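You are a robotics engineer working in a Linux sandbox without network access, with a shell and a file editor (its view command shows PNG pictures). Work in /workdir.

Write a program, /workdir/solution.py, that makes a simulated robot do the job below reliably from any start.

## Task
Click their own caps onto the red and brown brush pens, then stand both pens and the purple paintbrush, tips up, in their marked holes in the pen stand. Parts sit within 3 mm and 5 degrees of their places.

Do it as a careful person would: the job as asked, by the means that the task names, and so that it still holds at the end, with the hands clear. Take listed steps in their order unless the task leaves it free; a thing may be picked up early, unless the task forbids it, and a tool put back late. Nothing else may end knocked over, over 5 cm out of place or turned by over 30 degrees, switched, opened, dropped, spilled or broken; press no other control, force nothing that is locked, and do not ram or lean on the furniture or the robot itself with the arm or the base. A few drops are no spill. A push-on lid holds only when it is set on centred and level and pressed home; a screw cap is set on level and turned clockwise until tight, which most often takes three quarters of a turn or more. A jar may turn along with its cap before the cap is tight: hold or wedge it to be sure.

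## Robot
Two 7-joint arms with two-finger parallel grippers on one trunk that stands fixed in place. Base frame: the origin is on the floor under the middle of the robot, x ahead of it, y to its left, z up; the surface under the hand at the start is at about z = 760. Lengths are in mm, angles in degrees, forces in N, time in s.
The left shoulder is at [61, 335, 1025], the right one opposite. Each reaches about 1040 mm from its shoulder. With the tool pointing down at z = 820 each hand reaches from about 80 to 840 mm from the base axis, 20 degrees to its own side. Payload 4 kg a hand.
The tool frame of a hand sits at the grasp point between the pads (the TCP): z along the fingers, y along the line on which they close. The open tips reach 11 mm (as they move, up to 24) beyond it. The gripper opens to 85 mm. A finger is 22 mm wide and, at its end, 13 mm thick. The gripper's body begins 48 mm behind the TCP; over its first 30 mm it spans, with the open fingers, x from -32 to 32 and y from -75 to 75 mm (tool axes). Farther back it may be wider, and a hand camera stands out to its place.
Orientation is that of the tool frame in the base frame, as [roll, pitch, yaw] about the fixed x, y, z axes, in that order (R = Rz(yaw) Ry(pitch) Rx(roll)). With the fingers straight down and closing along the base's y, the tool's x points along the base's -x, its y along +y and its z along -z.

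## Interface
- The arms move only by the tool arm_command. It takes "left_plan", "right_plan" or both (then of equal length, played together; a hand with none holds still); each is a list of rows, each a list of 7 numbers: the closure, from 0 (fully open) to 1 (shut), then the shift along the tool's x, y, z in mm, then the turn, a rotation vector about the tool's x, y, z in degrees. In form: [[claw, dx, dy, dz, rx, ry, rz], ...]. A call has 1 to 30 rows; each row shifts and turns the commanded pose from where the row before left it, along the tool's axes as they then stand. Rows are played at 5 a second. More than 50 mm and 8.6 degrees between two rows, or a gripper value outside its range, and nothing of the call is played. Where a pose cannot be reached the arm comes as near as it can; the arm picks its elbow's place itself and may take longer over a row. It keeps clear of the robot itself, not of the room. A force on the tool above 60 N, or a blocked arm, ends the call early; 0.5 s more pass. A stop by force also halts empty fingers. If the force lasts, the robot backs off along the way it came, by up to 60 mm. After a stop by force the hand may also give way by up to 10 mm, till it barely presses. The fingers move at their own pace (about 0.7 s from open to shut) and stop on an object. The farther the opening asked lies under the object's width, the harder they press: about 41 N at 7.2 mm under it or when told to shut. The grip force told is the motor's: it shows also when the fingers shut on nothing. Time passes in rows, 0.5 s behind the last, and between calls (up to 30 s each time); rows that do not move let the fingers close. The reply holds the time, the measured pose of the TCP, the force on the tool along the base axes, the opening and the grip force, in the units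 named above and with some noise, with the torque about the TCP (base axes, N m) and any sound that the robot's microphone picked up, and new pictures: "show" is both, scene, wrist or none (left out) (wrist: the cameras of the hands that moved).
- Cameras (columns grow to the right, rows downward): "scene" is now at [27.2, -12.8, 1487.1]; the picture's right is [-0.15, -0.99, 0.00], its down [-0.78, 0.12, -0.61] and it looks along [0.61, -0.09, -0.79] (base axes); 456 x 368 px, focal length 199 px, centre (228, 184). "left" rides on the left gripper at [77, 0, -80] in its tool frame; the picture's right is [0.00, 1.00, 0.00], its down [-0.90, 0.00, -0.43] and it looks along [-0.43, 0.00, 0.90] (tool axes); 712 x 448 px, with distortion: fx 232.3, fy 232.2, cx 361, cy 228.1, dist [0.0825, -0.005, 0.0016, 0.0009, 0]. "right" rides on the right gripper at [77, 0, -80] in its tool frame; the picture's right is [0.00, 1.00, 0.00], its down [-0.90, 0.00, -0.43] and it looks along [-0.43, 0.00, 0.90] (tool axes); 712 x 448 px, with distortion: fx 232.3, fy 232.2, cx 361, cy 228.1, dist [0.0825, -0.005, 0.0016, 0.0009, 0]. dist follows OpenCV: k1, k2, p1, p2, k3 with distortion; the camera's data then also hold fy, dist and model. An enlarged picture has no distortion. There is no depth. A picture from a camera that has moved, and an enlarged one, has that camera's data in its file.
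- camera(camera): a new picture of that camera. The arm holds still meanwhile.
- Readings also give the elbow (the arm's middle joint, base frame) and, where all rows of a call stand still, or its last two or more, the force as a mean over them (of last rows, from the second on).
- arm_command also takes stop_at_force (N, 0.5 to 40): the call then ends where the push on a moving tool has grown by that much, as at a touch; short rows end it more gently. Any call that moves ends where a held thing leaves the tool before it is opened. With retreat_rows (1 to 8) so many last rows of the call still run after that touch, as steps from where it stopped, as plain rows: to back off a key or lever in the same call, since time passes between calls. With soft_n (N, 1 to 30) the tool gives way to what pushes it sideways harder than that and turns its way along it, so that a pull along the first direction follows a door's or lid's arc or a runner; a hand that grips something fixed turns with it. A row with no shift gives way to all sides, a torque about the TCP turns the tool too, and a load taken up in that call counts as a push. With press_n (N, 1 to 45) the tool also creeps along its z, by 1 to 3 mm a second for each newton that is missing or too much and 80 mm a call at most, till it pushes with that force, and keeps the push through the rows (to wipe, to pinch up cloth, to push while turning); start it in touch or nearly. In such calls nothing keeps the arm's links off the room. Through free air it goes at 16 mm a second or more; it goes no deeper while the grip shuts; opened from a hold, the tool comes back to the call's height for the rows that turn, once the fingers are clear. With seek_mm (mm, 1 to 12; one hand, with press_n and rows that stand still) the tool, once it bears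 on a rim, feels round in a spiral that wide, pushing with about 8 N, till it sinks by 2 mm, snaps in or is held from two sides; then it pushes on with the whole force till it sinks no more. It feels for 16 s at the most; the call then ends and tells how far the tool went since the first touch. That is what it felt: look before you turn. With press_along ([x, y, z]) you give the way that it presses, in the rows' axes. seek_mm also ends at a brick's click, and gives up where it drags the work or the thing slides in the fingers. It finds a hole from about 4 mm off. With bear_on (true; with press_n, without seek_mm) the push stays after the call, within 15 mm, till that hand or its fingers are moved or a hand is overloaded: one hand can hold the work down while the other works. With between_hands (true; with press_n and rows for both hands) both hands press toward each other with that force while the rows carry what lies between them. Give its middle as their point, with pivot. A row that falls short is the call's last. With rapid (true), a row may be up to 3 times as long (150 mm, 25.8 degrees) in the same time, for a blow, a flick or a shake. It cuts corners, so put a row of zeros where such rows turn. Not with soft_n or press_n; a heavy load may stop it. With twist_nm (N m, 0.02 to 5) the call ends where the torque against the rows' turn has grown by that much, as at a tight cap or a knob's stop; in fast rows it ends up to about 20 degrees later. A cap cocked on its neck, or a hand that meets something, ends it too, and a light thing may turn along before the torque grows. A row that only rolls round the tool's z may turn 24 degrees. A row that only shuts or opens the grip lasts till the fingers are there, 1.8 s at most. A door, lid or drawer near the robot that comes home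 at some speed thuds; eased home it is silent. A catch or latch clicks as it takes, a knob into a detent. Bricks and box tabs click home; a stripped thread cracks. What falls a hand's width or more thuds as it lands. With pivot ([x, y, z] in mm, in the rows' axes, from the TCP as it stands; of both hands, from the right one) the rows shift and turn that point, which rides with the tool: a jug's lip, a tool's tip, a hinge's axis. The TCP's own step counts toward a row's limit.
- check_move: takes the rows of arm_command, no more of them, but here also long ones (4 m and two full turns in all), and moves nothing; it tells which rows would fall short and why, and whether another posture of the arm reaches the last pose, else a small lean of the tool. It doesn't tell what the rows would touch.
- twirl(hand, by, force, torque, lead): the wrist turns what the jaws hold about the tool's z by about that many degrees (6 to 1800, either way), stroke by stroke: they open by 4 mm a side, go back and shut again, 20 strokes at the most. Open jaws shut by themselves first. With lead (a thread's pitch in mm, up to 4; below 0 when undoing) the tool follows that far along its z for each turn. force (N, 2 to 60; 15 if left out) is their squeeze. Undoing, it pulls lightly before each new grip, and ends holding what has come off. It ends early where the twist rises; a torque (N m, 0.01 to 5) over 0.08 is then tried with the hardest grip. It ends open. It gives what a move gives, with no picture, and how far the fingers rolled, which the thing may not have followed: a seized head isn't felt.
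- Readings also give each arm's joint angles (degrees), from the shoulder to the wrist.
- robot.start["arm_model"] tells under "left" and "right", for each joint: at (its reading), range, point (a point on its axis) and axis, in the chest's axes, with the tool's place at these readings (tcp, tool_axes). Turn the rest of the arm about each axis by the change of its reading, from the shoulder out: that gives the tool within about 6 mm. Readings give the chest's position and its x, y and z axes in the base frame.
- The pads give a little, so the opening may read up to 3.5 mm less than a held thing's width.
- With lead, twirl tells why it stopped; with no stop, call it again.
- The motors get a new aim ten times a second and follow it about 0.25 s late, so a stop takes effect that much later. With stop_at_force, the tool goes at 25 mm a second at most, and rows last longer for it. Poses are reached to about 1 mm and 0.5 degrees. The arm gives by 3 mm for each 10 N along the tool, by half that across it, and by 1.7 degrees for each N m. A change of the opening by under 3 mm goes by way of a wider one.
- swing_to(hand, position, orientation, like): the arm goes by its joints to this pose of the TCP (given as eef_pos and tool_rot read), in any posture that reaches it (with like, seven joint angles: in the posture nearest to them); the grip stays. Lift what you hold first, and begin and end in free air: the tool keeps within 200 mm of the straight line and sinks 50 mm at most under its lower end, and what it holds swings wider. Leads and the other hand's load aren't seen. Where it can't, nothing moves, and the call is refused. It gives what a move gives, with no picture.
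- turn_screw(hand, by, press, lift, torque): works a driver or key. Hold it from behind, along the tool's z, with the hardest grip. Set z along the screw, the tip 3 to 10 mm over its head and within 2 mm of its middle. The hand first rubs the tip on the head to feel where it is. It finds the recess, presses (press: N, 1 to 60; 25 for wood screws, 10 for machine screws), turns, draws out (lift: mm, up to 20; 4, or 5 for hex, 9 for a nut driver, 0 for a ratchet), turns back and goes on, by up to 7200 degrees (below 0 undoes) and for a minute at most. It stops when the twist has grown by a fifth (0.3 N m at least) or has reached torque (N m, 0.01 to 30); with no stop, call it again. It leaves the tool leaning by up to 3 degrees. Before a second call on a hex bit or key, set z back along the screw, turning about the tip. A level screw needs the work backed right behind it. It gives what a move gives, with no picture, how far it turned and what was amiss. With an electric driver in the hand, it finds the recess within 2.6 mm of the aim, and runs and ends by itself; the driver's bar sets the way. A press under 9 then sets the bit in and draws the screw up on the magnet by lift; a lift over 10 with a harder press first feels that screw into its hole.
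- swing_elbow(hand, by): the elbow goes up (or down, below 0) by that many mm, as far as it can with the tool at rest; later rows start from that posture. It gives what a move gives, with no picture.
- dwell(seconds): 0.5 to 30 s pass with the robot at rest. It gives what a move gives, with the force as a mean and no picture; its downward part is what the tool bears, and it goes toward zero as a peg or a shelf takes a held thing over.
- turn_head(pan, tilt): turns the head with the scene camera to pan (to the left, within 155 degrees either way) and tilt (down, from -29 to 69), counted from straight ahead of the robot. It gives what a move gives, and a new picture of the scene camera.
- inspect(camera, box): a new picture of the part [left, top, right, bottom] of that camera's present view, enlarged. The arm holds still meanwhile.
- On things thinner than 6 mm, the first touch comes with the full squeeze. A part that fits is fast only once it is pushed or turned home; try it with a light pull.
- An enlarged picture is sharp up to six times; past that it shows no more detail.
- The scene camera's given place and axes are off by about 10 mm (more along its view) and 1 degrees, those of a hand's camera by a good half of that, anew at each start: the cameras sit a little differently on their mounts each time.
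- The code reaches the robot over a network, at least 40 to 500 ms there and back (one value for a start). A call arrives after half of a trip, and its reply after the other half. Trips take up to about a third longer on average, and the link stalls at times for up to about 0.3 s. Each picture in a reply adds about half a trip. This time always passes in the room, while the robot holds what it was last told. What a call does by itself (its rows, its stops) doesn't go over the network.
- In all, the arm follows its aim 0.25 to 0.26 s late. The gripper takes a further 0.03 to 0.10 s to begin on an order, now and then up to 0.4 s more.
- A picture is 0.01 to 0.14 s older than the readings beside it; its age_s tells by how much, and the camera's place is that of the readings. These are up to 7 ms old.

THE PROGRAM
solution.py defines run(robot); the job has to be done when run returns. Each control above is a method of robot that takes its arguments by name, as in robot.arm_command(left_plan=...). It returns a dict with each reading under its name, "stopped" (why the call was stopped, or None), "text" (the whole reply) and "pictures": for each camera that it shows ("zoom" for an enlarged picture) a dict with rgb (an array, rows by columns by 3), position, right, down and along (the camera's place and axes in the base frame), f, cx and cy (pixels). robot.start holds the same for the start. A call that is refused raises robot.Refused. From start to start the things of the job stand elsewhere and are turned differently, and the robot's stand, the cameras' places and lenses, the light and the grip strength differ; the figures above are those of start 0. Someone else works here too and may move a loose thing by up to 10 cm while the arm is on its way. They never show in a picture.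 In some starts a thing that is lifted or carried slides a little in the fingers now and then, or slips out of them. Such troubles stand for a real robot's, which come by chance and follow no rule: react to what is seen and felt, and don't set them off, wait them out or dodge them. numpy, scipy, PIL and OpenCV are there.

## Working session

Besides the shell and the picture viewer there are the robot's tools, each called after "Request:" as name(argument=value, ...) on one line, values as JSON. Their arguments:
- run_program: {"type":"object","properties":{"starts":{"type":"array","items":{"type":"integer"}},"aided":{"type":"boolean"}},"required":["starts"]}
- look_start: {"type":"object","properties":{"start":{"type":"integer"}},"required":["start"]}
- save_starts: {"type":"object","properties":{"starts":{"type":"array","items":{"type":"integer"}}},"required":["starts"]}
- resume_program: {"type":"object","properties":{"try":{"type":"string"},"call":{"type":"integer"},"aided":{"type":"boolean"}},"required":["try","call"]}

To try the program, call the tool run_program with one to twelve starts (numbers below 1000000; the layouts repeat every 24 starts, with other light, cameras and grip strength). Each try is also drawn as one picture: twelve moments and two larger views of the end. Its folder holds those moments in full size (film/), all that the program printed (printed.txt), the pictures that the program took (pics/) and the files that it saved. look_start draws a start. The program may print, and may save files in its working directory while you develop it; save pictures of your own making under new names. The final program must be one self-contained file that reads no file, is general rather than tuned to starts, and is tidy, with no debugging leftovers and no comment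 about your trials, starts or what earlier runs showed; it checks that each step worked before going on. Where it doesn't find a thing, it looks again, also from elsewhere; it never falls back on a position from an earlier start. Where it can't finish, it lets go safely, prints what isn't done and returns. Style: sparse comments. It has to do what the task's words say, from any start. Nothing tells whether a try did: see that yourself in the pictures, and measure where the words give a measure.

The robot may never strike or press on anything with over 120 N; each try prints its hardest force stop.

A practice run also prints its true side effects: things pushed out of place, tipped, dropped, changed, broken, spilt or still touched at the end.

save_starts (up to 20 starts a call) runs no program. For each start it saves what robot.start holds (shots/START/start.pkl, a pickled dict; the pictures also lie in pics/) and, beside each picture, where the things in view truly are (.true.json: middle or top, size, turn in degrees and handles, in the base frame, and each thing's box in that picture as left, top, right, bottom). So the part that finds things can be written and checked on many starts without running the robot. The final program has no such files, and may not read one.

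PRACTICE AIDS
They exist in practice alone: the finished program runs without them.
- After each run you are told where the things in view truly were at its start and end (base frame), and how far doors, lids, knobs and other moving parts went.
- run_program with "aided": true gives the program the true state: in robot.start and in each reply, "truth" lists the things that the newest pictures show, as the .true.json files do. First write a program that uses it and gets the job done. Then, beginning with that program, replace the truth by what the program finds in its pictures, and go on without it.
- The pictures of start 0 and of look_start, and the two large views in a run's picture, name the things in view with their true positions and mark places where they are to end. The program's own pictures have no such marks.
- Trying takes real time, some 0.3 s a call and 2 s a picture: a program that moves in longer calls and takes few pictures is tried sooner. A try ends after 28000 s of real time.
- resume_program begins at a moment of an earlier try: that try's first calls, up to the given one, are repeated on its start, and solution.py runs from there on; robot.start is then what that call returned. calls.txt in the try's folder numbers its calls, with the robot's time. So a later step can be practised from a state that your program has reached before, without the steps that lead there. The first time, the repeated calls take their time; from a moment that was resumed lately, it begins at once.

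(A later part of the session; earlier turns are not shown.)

```bash
cd /workdir; cat dev/p5_job.py; echo ------; cat dev/x7.py; echo -----; cat dev/dbg.py; cat dev/lg.sh
```

```text
# ---------------------------------------------------------------- the job

JOIN_AXIS = heading(-15)
BENCH, RACK = np.array([410, 40]), np.array([380, 220])
SWEEP = [(600, 50), (420, 50), (600, 330), (600, -230), (760, 120), (420, 330), (420, -230), (260, 60),
         (760, -200), (760, 350), (260, 330), (260, -230), (480, -500), (480, 580)]


@dataclasses.dataclass
class Grip:
    hand: Hand
    rod: Rod
    station: float
    pitch: float = 0
    way: int = 1
    endwise: bool = False
    offset: float = 0
    crowding: float = 0
    cost: float = 0

    @property
    def width(self):
        return self.rod.length if self.endwise else 2 * self.rod.radius(self.station)

    @property
    def opening(self):
        return self.width + (14 if self.width == 12 else 9.5)

    def pose(self, level):
        """The tool's pose with the open fingertips on the desk."""
        x = self.way * (np.cross(Z, self.rod.along) if self.endwise else self.rod.along)
        R, point = downward(x, self.pitch), self.rod.at(self.station) + self.offset * unit(flat(x))
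        z = level - R[2, 2] * finger_reach(self.opening) + 11 * abs(R[2, 0])
        return point + R[:, 2] * (z - point[2]) / R[2, 2], R

    def footprint(self):
        """The places where the fingers come down and shut."""
        y = unit(flat(self.rod.along if self.endwise else np.cross(Z, self.rod.along)))
        inner = self.width / 2 + 1.5 if self.endwise else self.opening / 2 - 1
        a, b = np.meshgrid(np.arange(-13, 13.1), np.arange(inner, self.opening / 2 + 14.6))
        centre = self.rod.at(self.station) + self.offset * self.way * np.cross(Z, y)
        return np.vstack([centre + a[..., None] * np.cross(Z, y) + side * b[..., None] * y for side in (-1, 1)])


class Job:
    def __init__(self, robot):
        self.rig = Rig(robot)
        self.left, self.right = self.rig.hands
        self.last_seen = {}
        self.rings = {}
        self.capped, self.standing = [], []

    @property
    def level(self):
        return self.rig.level

    def partner(self, hand):
        return self.right if hand is self.left else self.left

    # getting ready

    def calibrate(self, hand):
        self.make_room(hand)
        side, views = hand.chain.side, []
        for yaw, pitch, distance in [(0, 0, 300), (0, 20, 240), (0, -18, 250), (50, 0, 220), (90, 20, 270),
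                                     (135, -10, 230), (180, 0, 270)]:
            R = downward(heading(180 + side * yaw), pitch)
            eye = hand.lens["position"] + distance * hand.lens["along"]
            hand.travel(np.array([500, side * 150, self.level]) - R @ eye, R, 100)
            views.append(hand.picture())
        return calibrate(views, hand.mount, self.level)

    def make_room(self, hand):
        if not self.partner(hand).load:
            self.partner(hand).park()

    # finding

    def look_down(self, point, distance, hands, enlarge=0):
        """A picture from above, by the first of these hands that gets there with ease."""
        point = np.array([point[0], point[1], self.level + 5])
        options = []
        for hand in hands:
            back = unit(flat(hand.chain.shoulder - point))
            outlooks = [unit(Z + lean * back) for lean in (-0.3, 0, 0.3, 0.6)]
            self.make_room(hand)
            options.append((hand.vantage(point, distance, outlooks)[0], hand, outlooks))
            if options[-1][0] < 3:
                break
        _, hand, outlooks = min(options, key=lambda option: option[0])
        self.make_room(hand)
        hand.look_from(point, distance, outlooks)
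        return hand.picture(point + enlarge * np.array([heading(a) for a in range(0, 360, 30)]) if enlarge else None)

    def wide_views(self, near, hands):
        for point in near + SWEEP:
            try:
                yield self.look_down(point, 290, hands)
            except Trouble:
                continue

    def find(self, wanted, hands=None, sweep=True):
        """Looks till the rod is seen from close by; gives it and that view."""
        hands = hands or self.rig.hands
        known = self.last_seen.get(str(wanted))
        leads, visited = [known.but(match=1)] if known else [], []
        wide_views = self.wide_views([known.middle] if known else [], hands)
        while True:
            leads = [lead for lead in leads if lead.match > 0.27
                     and all(np.linalg.norm(lead.middle - place) > 30 for place in visited)]
            if not leads:
                view = next(wide_views, None) if sweep else None
                if view is None:
                    raise Trouble(f"the {wanted} can't be found")
                leads = search(view, wanted, self.level)[:3]
                continue
            visited.append(max(leads, key=lambda lead: lead.match).middle)
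            try:
                view = self.look_down(visited[-1], 215, hands, wanted.length / 2 + 50)
            except Trouble:
                continue
            fits = search(view, wanted, self.level)
            if fits and fits[0].match > 0.62:
                self.last_seen[str(wanted)] = fits[0]
                return fits[0], view
            leads += fits[:1]

    def find_stand(self):
        near = [self.rings["brown"]] if self.rings else [(420, -230)]
        for view in self.wide_views(near, [self.right, self.left]):
            rings = find_rings(view, self.level + STAND_HEIGHT)
            if rings:
                return self.note_stand({colour: fit_ring(view, centre, colour) for colour, centre in rings.items()})
        raise Trouble("the pen stand can't be found")

    def note_stand(self, rings):
        self.rings = rings
        a, b = max(itertools.combinations(rings.values(), 2), key=lambda pair: np.linalg.norm(pair[0] - pair[1]))
        row = unit(b - a)
        balls = [[*((a + b) / 2 + s * row + t * np.cross(Z, row) - 15 * Z), 18]
                 for s in range(-52, 53, 13) for t in (-14, 14)]
        balls += [[*(rings[rod.colour] + h * Z), 9] for rod in self.standing
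                  for h in np.linspace(0, rod.length - 40, 12)]
        self.rig.obstacles = np.array(balls)

    def free_spot(self, hand, near, length, margin):
        """The middle of a stretch of bare desk, along the joining axis and as near to that place as can be."""
        view = self.look_down((400, near[1]), 280, [hand, self.partner(hand)])
        pitch = 2
        grid = ground((400, near[1]), 300, pitch, self.level)
        things, seen = clutter(view, grid)
        taken = ndimage.binary_opening(things, np.ones((2, 2))) | ~seen
        for ball in self.rig.obstacles:
            taken |= np.linalg.norm(grid[..., :2] - ball[:2], axis=-1) < 60
        room = ndimage.distance_transform_edt(~taken) * pitch
        room = np.min([ndimage.shift(room, s * JOIN_AXIS[1::-1] / pitch, order=0)
                       for s in np.linspace(-length / 2, length / 2, 7)], 0)
        cost = np.linalg.norm((grid[..., :2] - near) * [2, 1], axis=-1) + 12 * np.maximum(margin - room, 0)
        cost[room < 28] = np.inf
        if not np.isfinite(cost.min()):
            raise Trouble("no bare place on the desk")
        return grid.reshape(-1, 3)[cost.argmin()]

    def facing(self, cap):
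        """The cap with `along` toward its mouth, which shows as a dark end."""
        ends = []
        for end in (cap, cap.reversed()):
            self.right.look_from(end.at(end.length), 170, [unit(end.along + rise * Z) for rise in (1.0, 1.3)],
                                 aims=[(-0.3, side, 1) for side in (-0.6, 0, 0.6)], headroom=40)
            view = self.right.picture(box_points(end.middle - 32, end.middle + 32))
            end = trace(end, [view], 4)
            if end.match < 0.4:
                raise Trouble(f"the {cap} isn't where it was")
            ends.append((hollowness(view, end), end))
        return max(ends, key=lambda entry: entry[0])[1]

    # picking up and putting down

    def choose(self, grips, view):
        """The best of these grips by room for the fingers and ease of reach, or None."""
        for grip in grips:
            things, seen = clutter(view, grip.footprint())
            grip.crowding = things.sum() + 0.1 * (~seen).sum()
            grip.cost += grip.crowding / 8 + (grip.pitch / 25) ** 2 + abs(grip.offset) / 5
        best = None
        for grip in sorted(grips, key=lambda grip: grip.cost):
            if best and grip.cost > best.cost:
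                break
            p, R = grip.pose(self.level)
            cost, q = grip.hand.posture(p, R)
            grip.cost += cost + grip.hand.posture(p + 60 * Z, R)[0]
            if np.isfinite(grip.cost) and grip.hand.clearance(q, grip.opening, others=False)[0] > 3:
                best = min(best or grip, grip, key=lambda grip: grip.cost)
        return best

    def pick(self, grip):
        hand, rod = grip.hand, grip.rod
        self.make_room(hand)
        hand.open_to(85 if hand.clearance(hand.posture(*grip.pose(self.level + 60))[1], 85)[0] > 10 else grip.opening)
        p, R = grip.pose(self.level)
        hand.travel(p + 60 * Z, R)
        view = hand.picture(np.vstack([box_points(end - 14, end + 14) for end in (rod.base, rod.at(rod.length))]))
        grip.rod = rod = trace(rod, [view], 4)
        if rod.match < 0.25:
            raise Trouble(f"the {rod} isn't where it was")
        self.last_seen[str(rod)] = rod
        hand.open_to(grip.opening)
        p, R = grip.pose(self.level)
        hand.swing(p + 16 * Z, R)
        hand.move(p - 5 * Z, speed=10, stop_at_force=3)
        raised = hand.p[2] - p[2]
        if raised < 13:
            hand.move(hand.p + (0.5 + finger_reach(grip.width) - finger_reach(grip.opening)) * Z, rest=1)
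            hand.open_to(0)
            if -3.5 < hand.gap - grip.width < 3.5:
                hand.note(rod.but(base=rod.base + (raised if raised > 4 else 0) * Z))
                if not grip.endwise:
                    hand.load.base[1] = hand.load.along[1] = 0
                hand.move(hand.p + 45 * Z, speed=60)
                return
            hand.open_to(grip.opening)
        hand.move(hand.p + 60 * Z)
        raise Trouble(f"the fingers missed the {rod}")

    def lay(self, hand, spot):
        load = hand.load
        endwise = abs(load.along[1]) > 0.7
        lying = frame(load.along, Z).T
        poses = []
        for way in (1, -1) if load.kind == "cap" else (1,):
            R = frame(way * JOIN_AXIS, -Z) @ lying
            p = spot - R @ load.middle
            lowest = max(finger_reach(hand.gap) * -R[2, 2] + 11 * abs(R[2, 0]), 6.5 - (R @ load.middle)[2])
            poses.append((np.array([p[0], p[1], self.level + lowest]), R))
        p, R = min(poses, key=lambda pose: hand.posture(*pose)[0])
        self.make_room(hand)
        hand.travel(p + 40 * Z, R)
        hand.swing(p + 14 * Z, R)
        hand.move(p - 8 * Z, speed=10, stop_at_force=3)
        self.last_seen[str(load)] = hand.held
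        hand.open_to(hand.gap + (12 if endwise else 30))
        hand.move(hand.p + 60 * Z)

    def set_out(self, rod, view, near):
        """Moves a rod from where it can't be gripped as needed to a bare place."""
        stations = [23] if rod.kind == "cap" else np.arange(6, min(rod.length, 139) - 22, 4)
        grips = [Grip(hand, rod, station, pitch, way, cost=abs(station - rod.length / 2) / 60)
                 for hand in self.rig.hands for station in stations for pitch in (0, -15, 15) for way in (1, -1)]
        if rod.kind == "cap":
            grips += [Grip(hand, rod, 23, pitch, way, True, offset) for hand in self.rig.hands
                      for pitch in (0, -12, 12, -22, 22) for way in (1, -1) for offset in (0, -2.5, 2.5, -5, 5)]
        grip = self.choose(grips, view)
        if not grip:
            raise Trouble(f"the {rod} is out of reach")
        spot = self.free_spot(grip.hand, near, rod.length, 70 if rod.kind == "cap" else 45)
        self.pick(grip)
        self.lay(grip.hand, spot)

    def ready(self, wanted, grips, near):
        """Finds a rod and sees to it that one of these grips is free; gives that grip."""
        for _ in range(3):
            rod, view = self.find(wanted)
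            grip = self.choose(grips(rod), view)
            if grip and grip.crowding < 25 and grip.cost < 8:
                return grip
            self.set_out(rod, view, near)
        raise Trouble(f"the {wanted} can't be gripped")

    # capping

    def cap_pen(self, colour):
        left, right = self.left, self.right
        self.ready(Rod("cap", colour), lambda cap: [Grip(right, end, 13) for end in (cap, cap.reversed())], BENCH)
        grip = self.ready(Rod("pen", colour), lambda pen: [
            Grip(left, pen, station, cost=abs(station - 58) / 10) for station in range(46, 64, 3)], RACK)
        spot = self.free_spot(left, RACK, 140, 45)
        self.make_room(right)
        cap, view = self.find(Rod("cap", colour), [right], sweep=False)
        cap = self.facing(cap)
        bench = flat(cap.middle) + (self.level + 55) * Z
        self.pick(grip)
        left.travel(*self.joining_pose(left, bench + 230 * np.cross(Z, JOIN_AXIS), SHOULDER))
        self.pick(Grip(right, cap, 13))
        self.join(bench)
        self.capped.append(colour)
        self.lay(left, spot)

    def joining_pose(self, hand, point, station):
        """The hand leans 45 degrees to its own side and has that station of its load at the point."""
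        side = hand.chain.side
        R = turn(JOIN_AXIS, -45 * side) @ downward(side * JOIN_AXIS)
        return point - R @ hand.load.at(station), R

    def sight_pair(self):
        """Measures pen and cap in both hands' cameras; gives the two as seen."""
        pen, cap = self.left.held, self.right.held
        points = np.vstack([box_points(p - 13, p + 13) for p in (pen.at(72), cap.at(22))])
        views = [hand.picture(points) for hand in self.rig.hands]
        free = (13 - self.left.load.base[0], 118), (13 - self.right.load.base[0], 45)
        pen, cap = (align(rod, views, 7, span) for rod, span in zip((pen, cap), free))
        pen, cap = (slide(rod, views[0], 12)[0] for rod in (pen, cap))
        pen, cap = (align(rod, views, 1.6, span) for rod, span in zip((pen, cap), free))
        if min(pen.match, cap.match) < 0.25:
            raise Trouble("pen and cap can't be made out in the fingers")
        return pen, cap

    def join(self, bench):
        left, right = self.left, self.right
        left.travel(*self.joining_pose(left, bench + 120 * np.cross(Z, JOIN_AXIS), SHOULDER))
        right.travel(*self.joining_pose(right, bench + 50 * JOIN_AXIS, 46))
        left.travel(*self.joining_pose(left, bench, SHOULDER))
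        for _ in range(5):
            pen, cap = self.sight_pair()
            mouth, goal = cap.at(46), pen.at(pen.length + 4)
            miss = np.linalg.norm(np.cross(goal - mouth, pen.along))
            if miss < 0.6 and angle(cap.along, -pen.along) < 1.2:
                break
            spin = turn(np.cross(cap.along, -pen.along), angle(cap.along, -pen.along))
            right.swing(goal + spin @ (right.p - mouth), spin @ right.R)
        else:
            raise Trouble("pen and cap don't line up")
        self.press(pen, cap)
        right.open_to(45)
        left.load = left.load.but(kind="capped pen")
        right.move(right.p - 25 * right.R[:, 0] - 60 * right.R[:, 2])

    # standing

    def standing_pose(self, hole):
        """The left hand's pose that holds its load upright with the butt at that place."""
        left = self.left
        options = []
        for degrees in range(-165, 16, 15):
            R = frame(Z, heading(degrees)) @ frame(left.load.along, Z).T
            p = hole - R @ left.load.base
            cost, q = left.posture(p, R)
            if q is not None:
                deep = left.chain.balls(q, 30) - [0, 0, 50, 0]
                things = self.rig.obstacles
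                room = (np.linalg.norm(deep[:, None, :3] - things[:, :3], axis=-1) - deep[:, 3:] - things[:, 3]).min()
                options.append((cost + left.posture(p - 50 * Z, R)[0] + max(0, 12 - room), p, R))
        cost, p, R = min(options, key=lambda option: option[0], default=(np.inf, None, None))
        if cost > 16:
            raise Trouble("the hole is out of reach")
        return p, R

    def watch_hole(self, hole, degrees):
        """A picture of the hole from the right hand, from about that side."""
        outlooks = [unit(heading(degrees + d) + rise * Z) for d in (0, -10, 10) for rise in (0.9, 1.2)]
        self.right.look_from(hole + 15 * Z, 230, outlooks, aims=[(-0.3, side, 1) for side in (-0.6, 0, 0.6)])
        return self.right.picture(box_points(hole + [-24, -24, 0], hole + [24, 24, 80]))

    def stand(self, wanted):
        left = self.left
        self.find_stand()
        grip = self.ready(wanted, lambda rod: [
            Grip(left, rod, station, -20, cost=abs(station - 76) / 15) for station in range(58, 80, 3)], RACK)
        self.pick(grip)
        hole = self.rings[wanted.colour]
        p, R = self.standing_pose(hole + 10 * Z)
        left.travel(p + 25 * Z, R)
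        left.swing(p, R)
        ahead = np.degrees(np.arctan2(R[1, 2], R[0, 2]))
        sides = [ahead - 20, ahead + 60]
        for _ in range(5):
            views = [self.watch_hole(hole, side) for side in sides]
            sides.reverse()
            centres = [fit_ring(view, hole, wanted.colour) for view in views]
            hole = meet(views[0].p, centres[0] - views[0].p, views[1].p, centres[1] - views[1].p)
            span = (3, -left.load.base @ left.load.along - 18)
            rod = align(left.held, views, 9, span)
            rod = align(slide(rod, views[0], 14)[0], views, 1.6, span)
            if rod.match < 0.25:
                raise Trouble(f"the {wanted} can't be made out over its hole")
            if np.linalg.norm(flat(rod.base - hole)) < 0.6 and angle(rod.along, Z) < 1.2:
                break
            spin = turn(np.cross(rod.along, Z), angle(rod.along, Z))
            seen = left.held
            left.note(rod)
            left.swing(hole + 6 * Z + spin @ (left.p - rod.base), spin @ left.R)
        else:
            raise Trouble(f"the {wanted} doesn't line up with its hole")
        self.insert(rod, hole)
        self.standing.append(wanted)
        self.note_stand(self.rings)

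    def do(self):
        self.rig.level = np.mean([self.calibrate(hand) for hand in (self.right, self.left)])
        self.find_stand()
        for colour in ("red", "brown"):
            self.cap_pen(colour)
        for wanted in (Rod("paintbrush", "purple"), Rod("capped pen", "brown"), Rod("capped pen", "red")):
            self.stand(wanted)
        for hand in self.rig.hands:
            hand.park()
------
def press(self, pen, cap):
    L, Rr = self.left, self.right
    a = -pen.along; p0 = Rr.p; todo = (cap.at(46) - pen.at(SHOULDER)) @ pen.along
    say("todo", todo)
    def step(d):
        Rr.play([[d / 2, 0, 0, 0, 0, 0]] * 2 + [[0] * 6] * 3)
        f = Rr.read("mean force"); say("   left", round(todo - (Rr.p - p0) @ a, 2), "force", Rr.R.T @ f, Rr.R.T @ L.read("mean force"), "Lp", L.p)
        return f
    pts = np.vstack([box_points(p - 13, p + 13) for p in (pen.at(72), pen.at(140))])
    for d in [10, 10, 8, 3, 2, 2, 1, 1, 1, 1, 1, 1, 1, 1, 1, 1, 1, 1, 1, 1, 1, 1, 1, 1]:
        f = step(d)
        if d == 3: L.picture(pts)
        if abs(f @ a) > 30: break
    L.picture(pts); Rr.picture(pts)
    for d in [-1.5] * 10:
        f = step(d)
        if f @ a > 4: break
    L.picture(pts)
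    step(1.5)
def insert(self, rod, hole):
    L = self.left; p0 = L.p; say("over", rod.base - hole)
    L.move(L.p - 60 * Z, speed=10, stop_at_force=4)
    say("depth", hole[2] - rod.base[2] + p0[2] - L.p[2], "drift", L.p - p0)
    pts = box_points(hole + [-24, -24, 0], hole + [24, 24, 150])
    self.right.picture(pts)
    L.open_to(28); L.move(L.p - 60 * unit(flat(L.R[:, 2])) + 20 * Z)
    self.right.picture(pts)
Job.press, Job.insert = press, insert
def run(robot):
    job = Job(robot)
    try: job.do()
    except Exception: say(traceback.format_exc()); print(traceback.format_exc()[-600:])
    dump(job)
-----


# ================================================================ DEV ONLY
import pickle, time, traceback
np.set_printoptions(precision=2, suppress=True, linewidth=220)
LOG = open("log.txt", "w"); VIEWS = []; NCALL = [0]; DEPTH = [0]; RIG = []
def say(*a):
    print(" " * DEPTH[0] + " ".join(str(x) for x in a), file=LOG, flush=True)
def show(v):
    if isinstance(v, Rod):
        if v.base is None: return str(v)
        return f"<{v} mid {v.middle.round(1)} hd {np.degrees(np.arctan2(v.along[1], v.along[0])):.1f} el {np.degrees(np.arcsin(np.clip(v.along[2],-1,1))):.1f} m {v.match:.2f}>"
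    if isinstance(v, Grip): return f"<grip {v.hand.name} {v.rod} s{v.station} p{v.pitch} w{v.way} e{int(v.endwise)} o{v.offset} crowd {v.crowding:.0f} cost {v.cost:.1f}>"
    if isinstance(v, Hand): return v.name
    if isinstance(v, View): return f"V{getattr(v,'n','')}"
    if isinstance(v, (list, tuple)): return "[" + " ".join(show(x) for x in v[:3]) + ("…" if len(v) > 3 else "") + "]"
    if isinstance(v, dict): return "{" + " ".join(f"{k}:{show(x)}" for k, x in v.items()) + "}"
    if callable(v): return "fn"
    if isinstance(v, np.ndarray): return str(v.round(1)) if v.size < 8 else "arr"
    if isinstance(v, (float, np.floating)): return f"{v:.2f}"
    return str(v)
def watch(owner, name, enter=True):
    f = owner[name] if isinstance(owner, dict) else getattr(owner, name)
    def g(*a, **k):
        args = " ".join(show(x) for x in (a if isinstance(owner, dict) else a[1:]))
        if enter: say(f"> {name} {args} @{NCALL[0]} t={RIG[0].reading['t'] if RIG else 0}")
        DEPTH[0] += 1
        try: r = f(*a, **k)
        except Trouble as e:
            say(f"! {name}: {e}"); raise
        finally: DEPTH[0] -= 1
        if r is not None: say(f"< {name} {'' if enter else args[:60]} = {show(r)}")
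        return r
    if isinstance(owner, dict): owner[name] = g
    else: setattr(owner, name, g)
_call = Rig.call
def call(self, control, **a):
    if not RIG: RIG.append(self)
    NCALL[0] += 1
    try: r = _call(self, control, **a)
    except self.robot.Refused as e:
        say(f". {NCALL[0]} {control} REFUSED {e}"); NCALL[0] -= 1; raise
    extra = [l[:200] for l in r["text"].split("\n")[1:] if l and not l.startswith(("left_", "right_", "chest", "head", "left joint", "right joint", "t:"))]
    for h in self.hands:
        if h.name + "_plan" in a or a.get("hand") == h.name:
            e = f" err {np.linalg.norm(h.p - a['position']):.1f} dq {abs(h.q - a['like']).max():.0f}" if control == "swing_to" else ""
            say(f". {NCALL[0]} {control[:5]} {h.name[0]} t={r['t']} p {h.p.round(1)}{e} F {h.read('wrist_force').round(1)} gap {h.gap} q {h.q.round().astype(int)} {r['stopped'] or ''} {extra or ''}")
    if "truth" in r:
        for t in r["truth"]:
            if t["name"].startswith(("red", "brown", "round", "pen st")):
                now = (t["centre"], t["yaw"], t["tilt"])
                if TRUTH.get(t["name"]) != now: say("  T", t["name"], *now)
                TRUTH[t["name"]] = now
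    return r
TRUTH = {}
Rig.call = call
_view = Rig.view
def view(self, picture, hand):
    v = _view(self, picture, hand); v.n = NCALL[0]
    VIEWS.append((NCALL[0], hand.name, {k: x for k, x in picture.items() if k != "rgb"}, [(h.p, h.R, h.gap, h.load and dataclasses.asdict(h.load)) for h in self.hands]))
    return v
Rig.view = view
for n in "calibrate find find_stand free_spot facing pick lay set_out ready cap_pen join stand sight_pair standing_pose press insert recover check".split():
    if hasattr(Job, n): watch(Job, n)
watch(Job, "choose", False)
for n in "search hollowness".split(): watch(globals(), n, False)
def dump(job):
    pickle.dump((VIEWS, {h.name: vars(h.mount) for h in job.rig.hands}, job.level), open("views.pkl", "wb"))
#!/bin/bash
# usage: lg.sh rundir  -> condensed log without motion lines
grep -v '^ *\. ' runs/$1/log.txt | cut -c1-${2:-190}
```

```bash
cd /workdir; grep -n "left .* force" runs/010_start3/log.txt | cut -c1-170; tail -50 runs/010_start3/log.txt | cut -c1-220
```

```text
65:    . 60 arm_c l t=114.8 p [698.   65.2 779.9] F [ 0.  -0.3 -0.3] gap 55.6 q [ 17  70 -22  38  21  74 133] stopped in row 10 (left hand): the force on the tool changed
80:    . 68 arm_c l t=129.2 p [411.4  42.3 781.8] F [ 0.2 -0.6  0.2] gap 45.1 q [ 21  44 -27 104  30  40  40] stopped in row 10 (left hand): the force on the tool changed
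111:    . 86 arm_c l t=160.8 p [497.5 167.1 784. ] F [ 0.8 -0.1  1.5] gap 19.1 q [ -5  49 -40 100  42  47  10] stopped in row 10 (left hand): the force on the tool change
122:    . 92 arm_c l t=172.0 p [342.2 232.3 784.9] F [-0.4 -0.3  0.8] gap 10.3 q [ -6  34 -34 132  45  26 -50] stopped in row 10 (left hand): the force on the tool change
164:  . 123 arm_c l t=235.7 p [367.5 227.6 784.1] F [-0.1 -0.4  1.2] gap 20.2 q [ -4  35 -31 128  40  27 -43] stopped in row 9 (left hand): the force on the tool changed 
219:     left 32.68 force [ 0.19 -0.25  0.18] [-0.02 -0.04  0.19] Lp [383.2  68.3 829.2]
222:     left 23.38 force [0.09 0.31 0.15] [-0.01 -0.05  0.01] Lp [383.1  68.3 829.2]
225:     left 15.06 force [-0.29  0.05 -0.38] [ 0.04  0.08 -0.13] Lp [383.2  68.3 829.2]
228:     left 12.74 force [-0.09 -0.37 -0.06] [-0.17 -0.31 -0.07] Lp [383.2  68.3 829.2]
232:     left 10.37 force [-0.13 -0.66  0.15] [0.44 0.69 0.19] Lp [383.3  68.4 829.4]
236:     left 8.6 force [-0.25 -0.49  0.05] [-0.31  0.15  0.15] Lp [383.2  68.3 829.2]
239:     left 7.46 force [0.18 0.03 0.06] [-0.08 -0.08 -0.02] Lp [383.2  68.3 829.2]
242:     left 6.76 force [-0.21  0.18  0.24] [ 0.2  -0.09 -0.31] Lp [383.2  68.2 829.2]
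245:     left 4.87 force [-0.19 -0.06  0.24] [ 0.02 -0.42 -0.39] Lp [383.2  68.2 829.2]
248:     left 3.87 force [-0.26  0.63  0.49] [ 0.25 -0.55 -0.57] Lp [383.1  68.1 829.2]
252:     left 2.98 force [-0.43  0.01  1.78] [ 0.13 -0.16 -1.74] Lp [383.1  68.1 829.4]
256:     left 1.82 force [-0.2  -0.12  1.27] [ 0.72 -0.03 -1.22] Lp [383.   68.1 829.3]
260:     left 1.3 force [-1.72 -0.56  0.21] [ 1.65  0.21 -0.25] Lp [382.7  69.  829.2]
264:     left 0.86 force [-2.51 -0.47  0.25] [ 2.43  0.72 -0.04] Lp [382.3  68.9 829.1]
268:     left -0.18 force [-2.88 -0.64  0.74] [ 2.7   0.58 -0.9 ] Lp [382.2  68.8 829.4]
272:     left -1.03 force [-4.   -1.29 -0.05] [3.69 1.14 0.3 ] Lp [381.3  69.2 829.2]
274:     left -1.19 force [-3.93 -0.54 -0.89] [4.18 0.73 0.89] Lp [381.2  69.4 828.8]
276:     left -1.5 force [-4.67 -0.9  -0.17] [4.74 0.85 0.37] Lp [380.8  69.2 829. ]
279:     left -1.86 force [-5.31 -1.97 -0.57] [5.27 1.74 0.46] Lp [380.6  69.4 829.1]
282:     left -2.19 force [-5.85 -1.68 -0.67] [6.11 1.64 0.33] Lp [379.8  69.5 829.2]
286:     left -3.03 force [-6.4  -1.1   0.43] [ 6.49  1.21 -0.57] Lp [379.3  68.8 829.4]
289:     left -3.52 force [-7.12 -1.58  0.84] [ 7.2   1.32 -0.92] Lp [378.9  68.8 829.4]
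293:     left -4.07 force [-8.29 -1.62  0.54] [ 8.26  1.7  -0.34] Lp [378.1  69.  829.6]
297:     left -4.87 force [-9.17 -1.51  0.59] [ 9.76  1.93 -0.78] Lp [377.5  68.9 829.4]
301:     left -3.76 force [-7.78 -0.82  0.17] [ 7.65  0.62 -0.12] Lp [378.4  68.9 829.1]
305:     left -2.57 force [-6.53 -1.27  0.46] [ 6.39  1.26 -0.19] Lp [379.5  68.8 829.4]
309:     left -2.17 force [-5.59 -1.8   0.11] [ 5.55  1.44 -0.51] Lp [380.   69.  829.5]
313:     left -1.68 force [-4.6  -1.24  0.53] [ 4.51  1.58 -0.67] Lp [380.8  69.  829.4]
315:     left -1.46 force [-4.17 -2.13  1.37] [ 4.01  1.7  -1.12] Lp [380.9  68.9 829.7]
319:     left -0.37 force [-2.9  -1.04  0.74] [ 2.79  1.15 -0.81] Lp [381.7  68.7 829.6]
323:     left 0.76 force [-0.86 -0.67  0.88] [ 1.14  0.42 -0.62] Lp [382.8  68.8 829.4]
326:     left 1.22 force [ 1.48 -0.47  0.16] [-1.56  0.76 -0.1 ] Lp [383.3  68.8 829.4]
330:     left 1.95 force [3.53 0.31 0.79] [-3.29  0.32 -0.79] Lp [384.   68.5 829.2]
334:     left 2.77 force [5.24 1.19 0.26] [-4.87 -1.24 -0.07] Lp [385.   68.4 828.8]
338:     left 2.58 force [ 4.21 -0.32  0.9 ] [-4.09  0.14 -0.86] Lp [384.6  68.4 829.3]
363:  . 203 arm_c l t=360.1 p [357.9 179.  784.4] F [0.6 0.7 1.1] gap 10.7 q [  4  35 -30 126  39  28 -51] stopped in row 11 (left hand): the force on the tool changed by
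391:    . 220 arm_c l t=386.2 p [676.6  55.5 783.8] F [0.1 0.  1. ] gap 25.9 q [ 14  68 -30  45  29  72  28] stopped in row 11 (left hand): the force on the tool changed 
404:    . 227 arm_c l t=399.2 p [410.4  40.2 784.8] F [-0.4 -0.1  1.5] gap 13.1 q [ 22  43 -27 104  29  40 -50] stopped in row 10 (left hand): the force on the tool chang
456:  . 263 arm_c l t=471.9 p [507.2  92.5 784. ] F [-0.5  0.9  0.1] gap 19.4 q [ 12  48 -26  93  27  46  14] stopped in row 10 (left hand): the force on the tool changed
516:     left 31.5 force [0.1  0.13 0.35] [ 0.08 -0.05  0.21] Lp [380.7  64.4 829.1]
519:     left 22.03 force [-0.03 -0.14 -0.42] [ 0.14 -0.09  0.28] Lp [380.7  64.4 829.1]
522:     left 14.75 force [ 0.01 -0.39  0.19] [-0.18  0.17  0.01] Lp [380.7  64.4 829.1]
525:     left 9.99 force [-0.16  0.07 -0.52] [ 0.44 -0.15  0.79] Lp [380.8  64.5 829. ]
528:     left 7.85 force [-0.2  -0.45 -0.65] [0.05 0.14 0.91] Lp [380.8  64.6 829.1]
531:     left 6.48 force [-0.44  0.01 -0.44] [ 0.24 -0.28  0.42] Lp [380.8  64.4 829.1]
534:     left 5.58 force [-0.31  0.21  0.18] [-0.25 -0.57  0.15] Lp [380.7  64.4 829.1]
538:     left 4.2 force [-0.35  0.52 -0.93] [ 0.57 -0.74  1.11] Lp [380.7  64.4 828.8]
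542:     left 3.29 force [ 0.14 -0.09 -0.38] [-0.1  -0.12  0.6 ] Lp [380.8  64.5 829.2]
545:     left 2.25 force [-0.71 -0.05 -0.53] [0.65 0.03 0.69] Lp [380.6  64.5 829. ]
549:     left 1.72 force [-1.69  0.01 -0.18] [1.98 0.14 0.2 ] Lp [380.3  64.5 829.1]
553:     left 1.31 force [-2.33 -0.32 -0.35] [2.39 0.12 0.58] Lp [380.1  64.7 829. ]
557:     left 0.15 force [-3.2  -0.46 -0.88] [3.19 0.67 0.84] Lp [380.1  64.9 829.3]
560:     left -0.03 force [-3.34 -0.49 -1.63] [3.86 0.4  1.57] Lp [380.   65.2 829. ]
564:     left -0.44 force [-4.31 -0.84 -1.38] [4.3  0.94 1.44] Lp [379.3  65.2 829. ]
568:     left -1.03 force [-4.86 -0.52 -0.51] [4.68 0.05 0.47] Lp [378.6  64.6 829.2]
572:     left -1.7 force [-6.02 -1.3  -1.21] [6.07 1.26 1.35] Lp [378.2  65.4 829. ]
576:     left -2.03 force [-6.37 -0.69 -1.69] [6.4  0.81 1.78] Lp [377.9  65.2 828.7]
580:     left -2.1 force [-6.6  -1.11 -1.22] [6.71 1.01 1.3 ] Lp [377.7  65.  829. ]
584:     left -2.65 force [-7.25 -0.31 -1.71] [7.32 0.31 1.67] Lp [377.2  64.8 828.7]
588:     left -2.93 force [-8.18 -1.15 -1.32] [7.97 0.9  1.43] Lp [376.9  65.  828.9]
591:     left -3.71 force [-9.26 -2.19 -1.24] [9.18 1.57 1.52] Lp [376.5  65.6 829.2]
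593:     left -3.71 force [-9.16 -2.   -1.76] [8.92 2.33 1.51] Lp [376.5  65.6 829.2]
596:     left -4.5 force [-10.32  -1.76  -1.64] [10.26  1.75  1.69] Lp [375.6  65.3 828.8]
598:     left -4.3 force [-9.49 -1.39 -0.98] [9.82 1.58 0.99] Lp [375.8  64.9 828.9]
602:     left -3.26 force [-8.42 -1.06 -1.53] [8.12 1.23 1.47] Lp [376.6  65.3 828.9]
606:     left -2.5 force [-7.45 -1.06 -1.98] [7.5  0.92 2.21] Lp [377.6  65.6 829.2]
609:     left -1.97 force [-6.01 -0.31 -2.18] [6.34 0.32 1.83] Lp [378.   65.4 829.1]
613:     left -1.07 force [-4.56 -0.2  -0.69] [5.11 0.2  1.07] Lp [378.7  64.8 829.3]
617:     left -0.26 force [-4.05 -0.64 -2.08] [4.18 0.46 1.68] Lp [379.6  65.5 829.1]
621:     left 0.71 force [-2.6  -0.4  -1.62] [2.68 0.55 1.19] Lp [380.4  65.2 829.6]
625:     left 1.32 force [-1.16 -0.29 -1.04] [ 1.18 -0.08  1.18] Lp [380.8  64.6 829.6]
629:     left 1.97 force [ 1.71  0.72 -2.09] [-1.87 -0.72  2.09] Lp [381.4  64.6 828.9]
632:     left 2.27 force [ 3.18  1.14 -1.92] [-2.98 -1.14  1.54] Lp [381.7  64.3 829.1]
634:     left 2.27 force [ 2.91  0.86 -1.88] [-3.04 -1.12  1.49] Lp [381.7  64.2 829.1]
657:  . 346 arm_c l t=594.6 p [369.9 231.6 786.3] F [0.4 0.  0.8] gap 10.3 q [ -5  34 -30 128  39  27 -42] stopped in row 9 (left hand): the force on the tool changed by 
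690:  . 370 arm_c l t=648.9 p [531.4 -80.8 786.7] F [-0.3  0.6  0.2] gap 16.2 q [ 23  62 -20  59  -2  64 -79] stopped in row 10 (left hand): the force on the tool changed
   T round paintbrush [484.0, -200.0, 920.0] 154.0 47
 . 377 swing l t=662.3 p [ 438.8 -218.2  923. ] err 0.7 dq 5 F [-0.4  0.1  1.3] gap 7.2 q [ 44  35 -15 100  60   7 -81]  
   T round paintbrush [461.0, -231.0, 930.0] 145.0 32
 . 378 swing l t=664.2 p [ 424.3 -247.   921.4] err 0.3 dq 1 F [ 0.5  0.1 -1.4] gap 7.2 q [ 41  38 -16 101  61  -7 -62]  
   T round paintbrush [440.0, -265.0, 932.0] 128.0 24
 . 379 swing l t=665.9 p [ 406.2 -273.6  924.7] err 0.3 dq 2 F [-0.4 -0.6  0.3] gap 7.2 q [ 28  46 -31  99  71 -14 -44]  
   T round paintbrush [413.0, -294.0, 939.0] 110.0 14
 . 380 swing l t=668.7 p [ 399.2 -307.8  913.6] err 0.4 dq 1 F [0.3 0.  0. ] gap 7.2 q [ 23  58 -37  98  58 -28  -6]  
   T round paintbrush [399.0, -325.0, 934.0] 100.0 5
 . 381 swing l t=669.6 p [ 399.3 -308.   889. ] err 0.4 dq 3 F [0.3 0.3 0. ] gap 7.2 q [ 24  61 -35  97  57 -30  -4]  
   T round paintbrush [399.0, -325.0, 909.0] 100.0 5
 . 382 swing r t=672.2 p [ 408.6 -456.4  918.9] err 0.7 dq 2 F [-0.1 -0.7  0.6] gap 85.0 q [-75  44 -82 111  44  65 154]  
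   T round paintbrush [400.0, -325.0, 909.0] 100.0 5
 . 384 swing r t=676.6 p [ 436.1 -438.1  922.1] err 0.3 dq 2 F [-0.3  0.5 -0.1] gap 85.0 q [-60  40 -63  99  28  69 106]  
   T round paintbrush [399.0, -325.0, 909.0] 100.0 5
 . 385 swing r t=679.7 p [ 489.1 -432.   907.2] err 0.3 dq 1 F [ 0.8 -0.3  0.9] gap 85.0 q [-41  35 -33  93  10  63  62]  
 . 387 swing l t=681.1 p [ 399.8 -312.8  880.6] err 0.8 dq 6 F [-0.2  0.  -0.9] gap 7.2 q [ 26  60 -35  95  59 -24  -8]  
   T round paintbrush [400.0, -332.0, 899.0] 100.0 0
 . 388 swing r t=683.0 p [ 489.  -432.   907.2] err 0.8 dq 1 F [0.1 0.5 0. ] gap 85.0 q [-41  35 -33  93  10  63  62]  
 . 390 swing r t=690.2 p [ 315.1 -404.6  933.4] err 0.6 dq 6 F [ 0.2 -0.6 -0.2] gap 85.0 q [-64  20 -53 116  10  63 -46]  
 . 392 swing l t=691.4 p [ 400.2 -312.9  882.1] err 0.6 dq 0 F [ 0.   0.4 -0.3] gap 7.2 q [ 25  60 -35  95  60 -24  -8]  
   T round paintbrush [400.0, -332.0, 900.0] 100.0 0
 . 393 swing r t=693.1 p [ 314.7 -404.6  934.4] err 1.0 dq 6 F [-0.3 -0.3 -0.6] gap 85.0 q [-64  20 -53 116   9  63 -46]  
 . 395 swing r t=695.9 p [ 398.6 -345.2  940.6] err 0.3 dq 2 F [ 0.4  0.5 -0.3] gap 85.0 q [-48  25 -49 108   8  62 -63]  
   T round paintbrush [400.0, -331.0, 900.0] 101.0 1
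 . 396 swing r t=697.6 p [ 504.4 -295.7  934.5] err 0.5 dq 3 F [ 0.   0.5 -0.3] gap 85.0 q [-26  32 -34  92   4  63 -73]  
   T round paintbrush [400.0, -331.0, 900.0] 101.0 2
 . 398 swing l t=698.9 p [ 400.1 -311.2  880. ] err 0.6 dq 2 F [-0.2  0.5  0.2] gap 7.2 q [ 25  60 -36  95  60 -23  -8]  
   T round paintbrush [400.0, -330.0, 898.0] 101.0 1
 . 399 swing r t=700.5 p [ 504.1 -296.1  934.8] err 0.7 dq 3 F [1.2 0.5 0. ] gap 85.0 q [-26  32 -34  93   4  63 -73]  
   T round paintbrush [400.0, -330.0, 899.0] 101.0 1
 . 401 swing r t=703.3 p [ 397.4 -342.9  939.9] err 0.8 dq 4 F [-1.   0.4 -0.3] gap 85.0 q [-44  22 -43 108   4  61 -59]  
   T round paintbrush [400.0, -330.0, 898.0] 101.0 1
 . 402 swing r t=705.0 p [ 315.  -404.9  934.2] err 0.9 dq 5 F [-0.3  0.6  0.3] gap 85.0 q [-65  20 -54 116  10  63 -47]  
   T round paintbrush [400.0, -330.0, 898.0] 102.0 1
 ! stand: the purple paintbrush can't be made out over its hole
Traceback (most recent call last):
  File "solution.py", line 1260, in run
    try: job.do()
         ~~~~~~^^
  File "solution.py", line 1159, in do
    self.stand(wanted)
    ~~~~~~~~~~^^^^^^^^
  File "solution.py", line 1189, in g
    try: r = f(*a, **k)
             ~^^^^^^^^^
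  File "solution.py", line 1140, in stand
    raise Trouble(f"the {wanted} can't be made out over its hole")
<run_path>.Trouble: the purple paintbrush can't be made out over its hole
```

```bash
cd /workdir; ls runs/010_start3/ runs/010_start3/pics | tail -40; cat dev/lib.py; cat dev/mont.py
```

```text
336_zoom.json
336_zoom.png
337_zoom.json
337_zoom.png
339_zoom.json
339_zoom.png
340_zoom.json
340_zoom.png
345_zoom.json
345_zoom.png
367_zoom.json
367_zoom.png
368_zoom.json
368_zoom.png
380_zoom.json
380_zoom.png
401_right.json
401_right.png
409_left.json
409_left.png
411_zoom.json
411_zoom.png
413_zoom.json
413_zoom.png
430_zoom.json
430_zoom.png
433_zoom.json
433_zoom.png
436_zoom.json
436_zoom.png
438_zoom.json
438_zoom.png
441_zoom.json
441_zoom.png
445_zoom.json
445_zoom.png
448_zoom.json
448_zoom.png
451_zoom.json
451_zoom.png
import pickle,sys,time,os
for f in ['p0_base','p1_view','p3_find','p4_hand','p5_job']:
    if os.path.exists(f'/workdir/dev/{f}.py'): exec(compile(open(f'/workdir/dev/{f}.py').read(),f+'.py','exec'))
np.set_printoptions(precision=2,suppress=True,linewidth=200)
S=[0,1,2,5,6,7,11,12,13,15,16,21]
def grips(r):
    return [c for h in('left','right') for c in gripper_boxes(np.array(r[h+'_eef_pos']),Rotation.from_euler('xyz',r[h+'_tool_rot'],degrees=True).as_matrix(),r[h+'_finger_gap'])]
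def load(s):
    T,log=pickle.load(open(f'/workdir/runs/009_start{s}/log.pkl','rb'))
    M=pickle.load(open('/workdir/dev/mounts.pkl','rb')); mounts={}
    for h in('left','right'):
        m=Mount(); m.shift,m.twist,_=M[s,h]; mounts[h]=m
    V=[(t,h,View(list(r['pictures'].values())[0],mounts[h],grips(r))) for t,h,r in log]
    for h in mounts:
        g=np.stack([*np.meshgrid(np.arange(300,750,4.),np.arange(-350,350,4.),indexing='ij')],-1); g=np.dstack([g,np.full(g.shape[:2],760.)])
        px=np.vstack([a[b] for a,b in (v.sample(g) for t,hh,v in V if hh==h and t=='cal')])
        mounts[h].wood=np.median(px,0)
    return T,V,mounts
def save(name,rgb): cv2.imwrite(name,np.ascontiguousarray(np.clip(rgb,0,255).astype(np.uint8)[...,::-1]))
names=['red brush pen','brown brush pen','round paintbrush','red pen cap','brown pen cap']
def rod_of(T,n):
    t=T[n]; kind='cap' if 'cap' in n else 'paintbrush' if 'paint' in n else 'pen'
    d=heading(t['yaw']+90)
    if kind=='paintbrush': d=turn(np.cross(heading(t['yaw']+117),Z),5)@heading(t['yaw']+117)
    r=Rod(kind,n.split()[0].replace('round','purple'),np.zeros(3),d); r.base=np.array(t['centre'])-d*r.length/2
    if kind!='paintbrush': r.base[2]=760+r.radius(40)
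    return r
def err(f,r):
    d=f.middle-r.middle; return abs(d@np.cross(Z,r.along)),d@r.along,angle(flat(f.along),flat(r.along))
import sys,cv2,numpy as np
out,cols,scale=sys.argv[1],int(sys.argv[2]),float(sys.argv[3])
ims=[]
for f in sys.argv[4:]:
    im=cv2.imread(f); W,H=int(712*scale),int(449*scale)
    k=min(W/im.shape[1],H/im.shape[0]); im=cv2.resize(im,None,fx=k,fy=k,interpolation=cv2.INTER_AREA)
    c=np.zeros((H,W,3),np.uint8); c[:im.shape[0],:im.shape[1]]=im[:H,:W]
    cv2.putText(c,f.split('/')[-1][:-4],(3,14),0,.45,(255,0,0),1); ims.append(c)
while len(ims)%cols: ims.append(ims[0]*0)
cv2.imwrite(out,np.vstack([np.hstack(ims[i:i+cols]) for i in range(0,len(ims),cols)]))
```

```bash
cd /workdir; P=runs/010_start3/pics; python3 dev/mont.py m.png 4 0.6 $P/430_zoom.png $P/433_zoom.png $P/436_zoom.png $P/438_zoom.png $P/441_zoom.png $P/445_zoom.png $P/448_zoom.png $P/451_zoom.png; sed -n '255,345p' runs/010_start3/log.txt | cut -c1-200 | grep -v "  T "
```

```text
     left 1.82 force [-0.2  -0.12  1.27] [ 0.72 -0.03 -1.22] Lp [383.   68.1 829.3]
  . 168 arm_c r t=301.9 p [441.5  26.4 827.5] F [ 1.2 -0.5 -1.3] gap 12.8 q [ 14  41 -14 124  64 -28  75]  
     left 1.3 force [-1.72 -0.56  0.21] [ 1.65  0.21 -0.25] Lp [382.7  69.  829.2]
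  . 169 arm_c r t=303.5 p [441.1  26.6 827.4] F [ 2.1 -1.4 -1. ] gap 12.8 q [ 14  41 -14 124  63 -28  76]  
     left 0.86 force [-2.51 -0.47  0.25] [ 2.43  0.72 -0.04] Lp [382.3  68.9 829.1]
  . 170 arm_c r t=305.1 p [440.   26.5 827.2] F [ 1.9 -0.6 -1.1] gap 12.8 q [ 14  41 -14 124  63 -29  76]  ['heard: snap']
     left -0.18 force [-2.88 -0.64  0.74] [ 2.7   0.58 -0.9 ] Lp [382.2  68.8 829.4]
  . 171 arm_c r t=306.7 p [439.3  27.2 827. ] F [ 3.3 -1.  -0.7] gap 12.8 q [ 14  41 -14 124  62 -29  76]  
     left -1.03 force [-4.   -1.29 -0.05] [3.69 1.14 0.3 ] Lp [381.3  69.2 829.2]
  . 172 arm_c r t=308.4 p [439.2  27.4 826.5] F [ 3.6 -1.6 -0.5] gap 12.8 q [ 14  41 -13 124  62 -29  76]  
     left -1.19 force [-3.93 -0.54 -0.89] [4.18 0.73 0.89] Lp [381.2  69.4 828.8]
  . 173 arm_c r t=310.0 p [438.8  27.1 826.7] F [ 5.  -2.5  0. ] gap 12.8 q [ 15  41 -13 124  62 -29  77]  
     left -1.5 force [-4.67 -0.9  -0.17] [4.74 0.85 0.37] Lp [380.8  69.2 829. ]
  . 174 arm_c r t=311.6 p [438.5  27.4 826.8] F [ 4.6 -2.4 -2.6] gap 12.8 q [ 15  41 -13 124  62 -29  77]  
     left -1.86 force [-5.31 -1.97 -0.57] [5.27 1.74 0.46] Lp [380.6  69.4 829.1]
  . 175 arm_c r t=313.2 p [438.1  27.2 827.1] F [ 4.9 -3.  -1.5] gap 12.8 q [ 15  41 -13 124  62 -29  77]  
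     left -2.19 force [-5.85 -1.68 -0.67] [6.11 1.64 0.33] Lp [379.8  69.5 829.2]
  . 176 arm_c r t=314.8 p [437.1  26.7 827.3] F [ 6.2 -2.5 -1.4] gap 12.8 q [ 15  40 -13 125  61 -29  78]  
     left -3.03 force [-6.4  -1.1   0.43] [ 6.49  1.21 -0.57] Lp [379.3  68.8 829.4]
  . 177 arm_c r t=316.4 p [436.6  26.7 827.4] F [ 6.4 -1.8 -1.4] gap 12.8 q [ 15  40 -13 125  61 -29  78]  
     left -3.52 force [-7.12 -1.58  0.84] [ 7.2   1.32 -0.92] Lp [378.9  68.8 829.4]
  . 178 arm_c r t=318.0 p [436.   26.6 827.5] F [ 7.5 -3.1 -1.1] gap 12.8 q [ 15  40 -13 125  60 -29  78]  
     left -4.07 force [-8.29 -1.62  0.54] [ 8.26  1.7  -0.34] Lp [378.1  69.  829.6]
  . 179 arm_c r t=319.7 p [435.1  26.3 827.5] F [ 8.7 -3.  -2.2] gap 12.8 q [ 16  40 -13 125  60 -29  78]  
     left -4.87 force [-9.17 -1.51  0.59] [ 9.76  1.93 -0.78] Lp [377.5  68.9 829.4]
  . 182 arm_c r t=321.6 p [436.3  26.5 827.1] F [ 7.1 -2.3 -0.2] gap 12.8 q [ 15  40 -13 125  60 -29  78]  
     left -3.76 force [-7.78 -0.82  0.17] [ 7.65  0.62 -0.12] Lp [378.4  68.9 829.1]
  . 183 arm_c r t=323.2 p [437.6  26.8 827.5] F [ 6.3 -2.1 -1.1] gap 12.8 q [ 15  40 -13 125  61 -29  78]  
     left -2.57 force [-6.53 -1.27  0.46] [ 6.39  1.26 -0.19] Lp [379.5  68.8 829.4]
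  . 184 arm_c r t=324.9 p [438.1  27.1 827.5] F [ 5.  -1.5 -1.5] gap 12.8 q [ 15  40 -13 125  62 -29  77]  
     left -2.17 force [-5.59 -1.8   0.11] [ 5.55  1.44 -0.51] Lp [380.   69.  829.5]
  . 185 arm_c r t=326.5 p [438.6  27.1 827.7] F [ 4.  -0.9 -2. ] gap 12.8 q [ 15  41 -13 124  62 -29  77]  
     left -1.68 force [-4.6  -1.24  0.53] [ 4.51  1.58 -0.67] Lp [380.8  69.  829.4]
  . 186 arm_c r t=328.1 p [438.8  27.  828.1] F [ 4.3 -1.4 -1.7] gap 12.8 q [ 15  40 -13 124  62 -29  77]  
     left -1.46 force [-4.17 -2.13  1.37] [ 4.01  1.7  -1.12] Lp [380.9  68.9 829.7]
  . 187 arm_c r t=329.7 p [439.9  26.9 827.6] F [ 2.9 -1.  -2.7] gap 12.8 q [ 14  41 -14 124  63 -29  76]  
     left -0.37 force [-2.9  -1.04  0.74] [ 2.79  1.15 -0.81] Lp [381.7  68.7 829.6]
  . 188 arm_c r t=331.3 p [441.1  27.  827.5] F [ 0.9  0.4 -0.6] gap 12.8 q [ 14  41 -14 124  64 -28  76]  
     left 0.76 force [-0.86 -0.67  0.88] [ 1.14  0.42 -0.62] Lp [382.8  68.8 829.4]
  . 189 arm_c r t=332.9 p [441.6  27.1 827.4] F [-2.6 -0.1 -0.1] gap 12.8 q [ 14  41 -14 124  64 -28  76]  
     left 1.22 force [ 1.48 -0.47  0.16] [-1.56  0.76 -0.1 ] Lp [383.3  68.8 829.4]
  . 190 arm_c r t=334.6 p [442.3  26.9 827.4] F [-3.1  1.5 -0.7] gap 12.8 q [ 14  41 -14 123  64 -28  75]  
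     left 1.95 force [3.53 0.31 0.79] [-3.29  0.32 -0.79] Lp [384.   68.5 829.2]
  . 191 arm_c r t=336.2 p [443.1  26.7 826.8] F [-4.1  1.2  1.6] gap 12.8 q [ 13  41 -14 123  65 -28  75]  
     left 2.77 force [5.24 1.19 0.26] [-4.87 -1.24 -0.07] Lp [385.   68.4 828.8]
  . 193 arm_c r t=338.0 p [442.9  26.7 827.2] F [-4.2  2.4  0.4] gap 12.8 q [ 14  41 -14 123  65 -28  75]  
     left 2.58 force [ 4.21 -0.32  0.9 ] [-4.09  0.14 -0.86] Lp [384.6  68.4 829.3]
  . 194 arm_c r t=340.2 p [442.4  27.  827.6] F [0.2 0.6 0. ] gap 45.8 q [ 14  41 -14 124  64 -28  76]  
  . 195 arm_c r t=341.7 p [456.6 -21.2 870.5] F [ 0.6  0.5 -0.2] gap 45.8 q [  3  35 -18 123  87 -27  57]  
 > lay left [368.  176.  759.6] @195 t=341.7
  . 196 swing r t=348.0 p [ 329.7 -480.4 1029.6] err 0.5 dq 4 F [-0.1 -0.4  0.6] gap 45.8 q [-96  30 -98 106  30  80 151]  
  . 197 swing l t=349.1 p [376.1  68.2 856.6] err 0.5 dq 0 F [-0.1  0.4 -0.6] gap 10.7 q [-22  46 -44 119 -31  31  31]  
```

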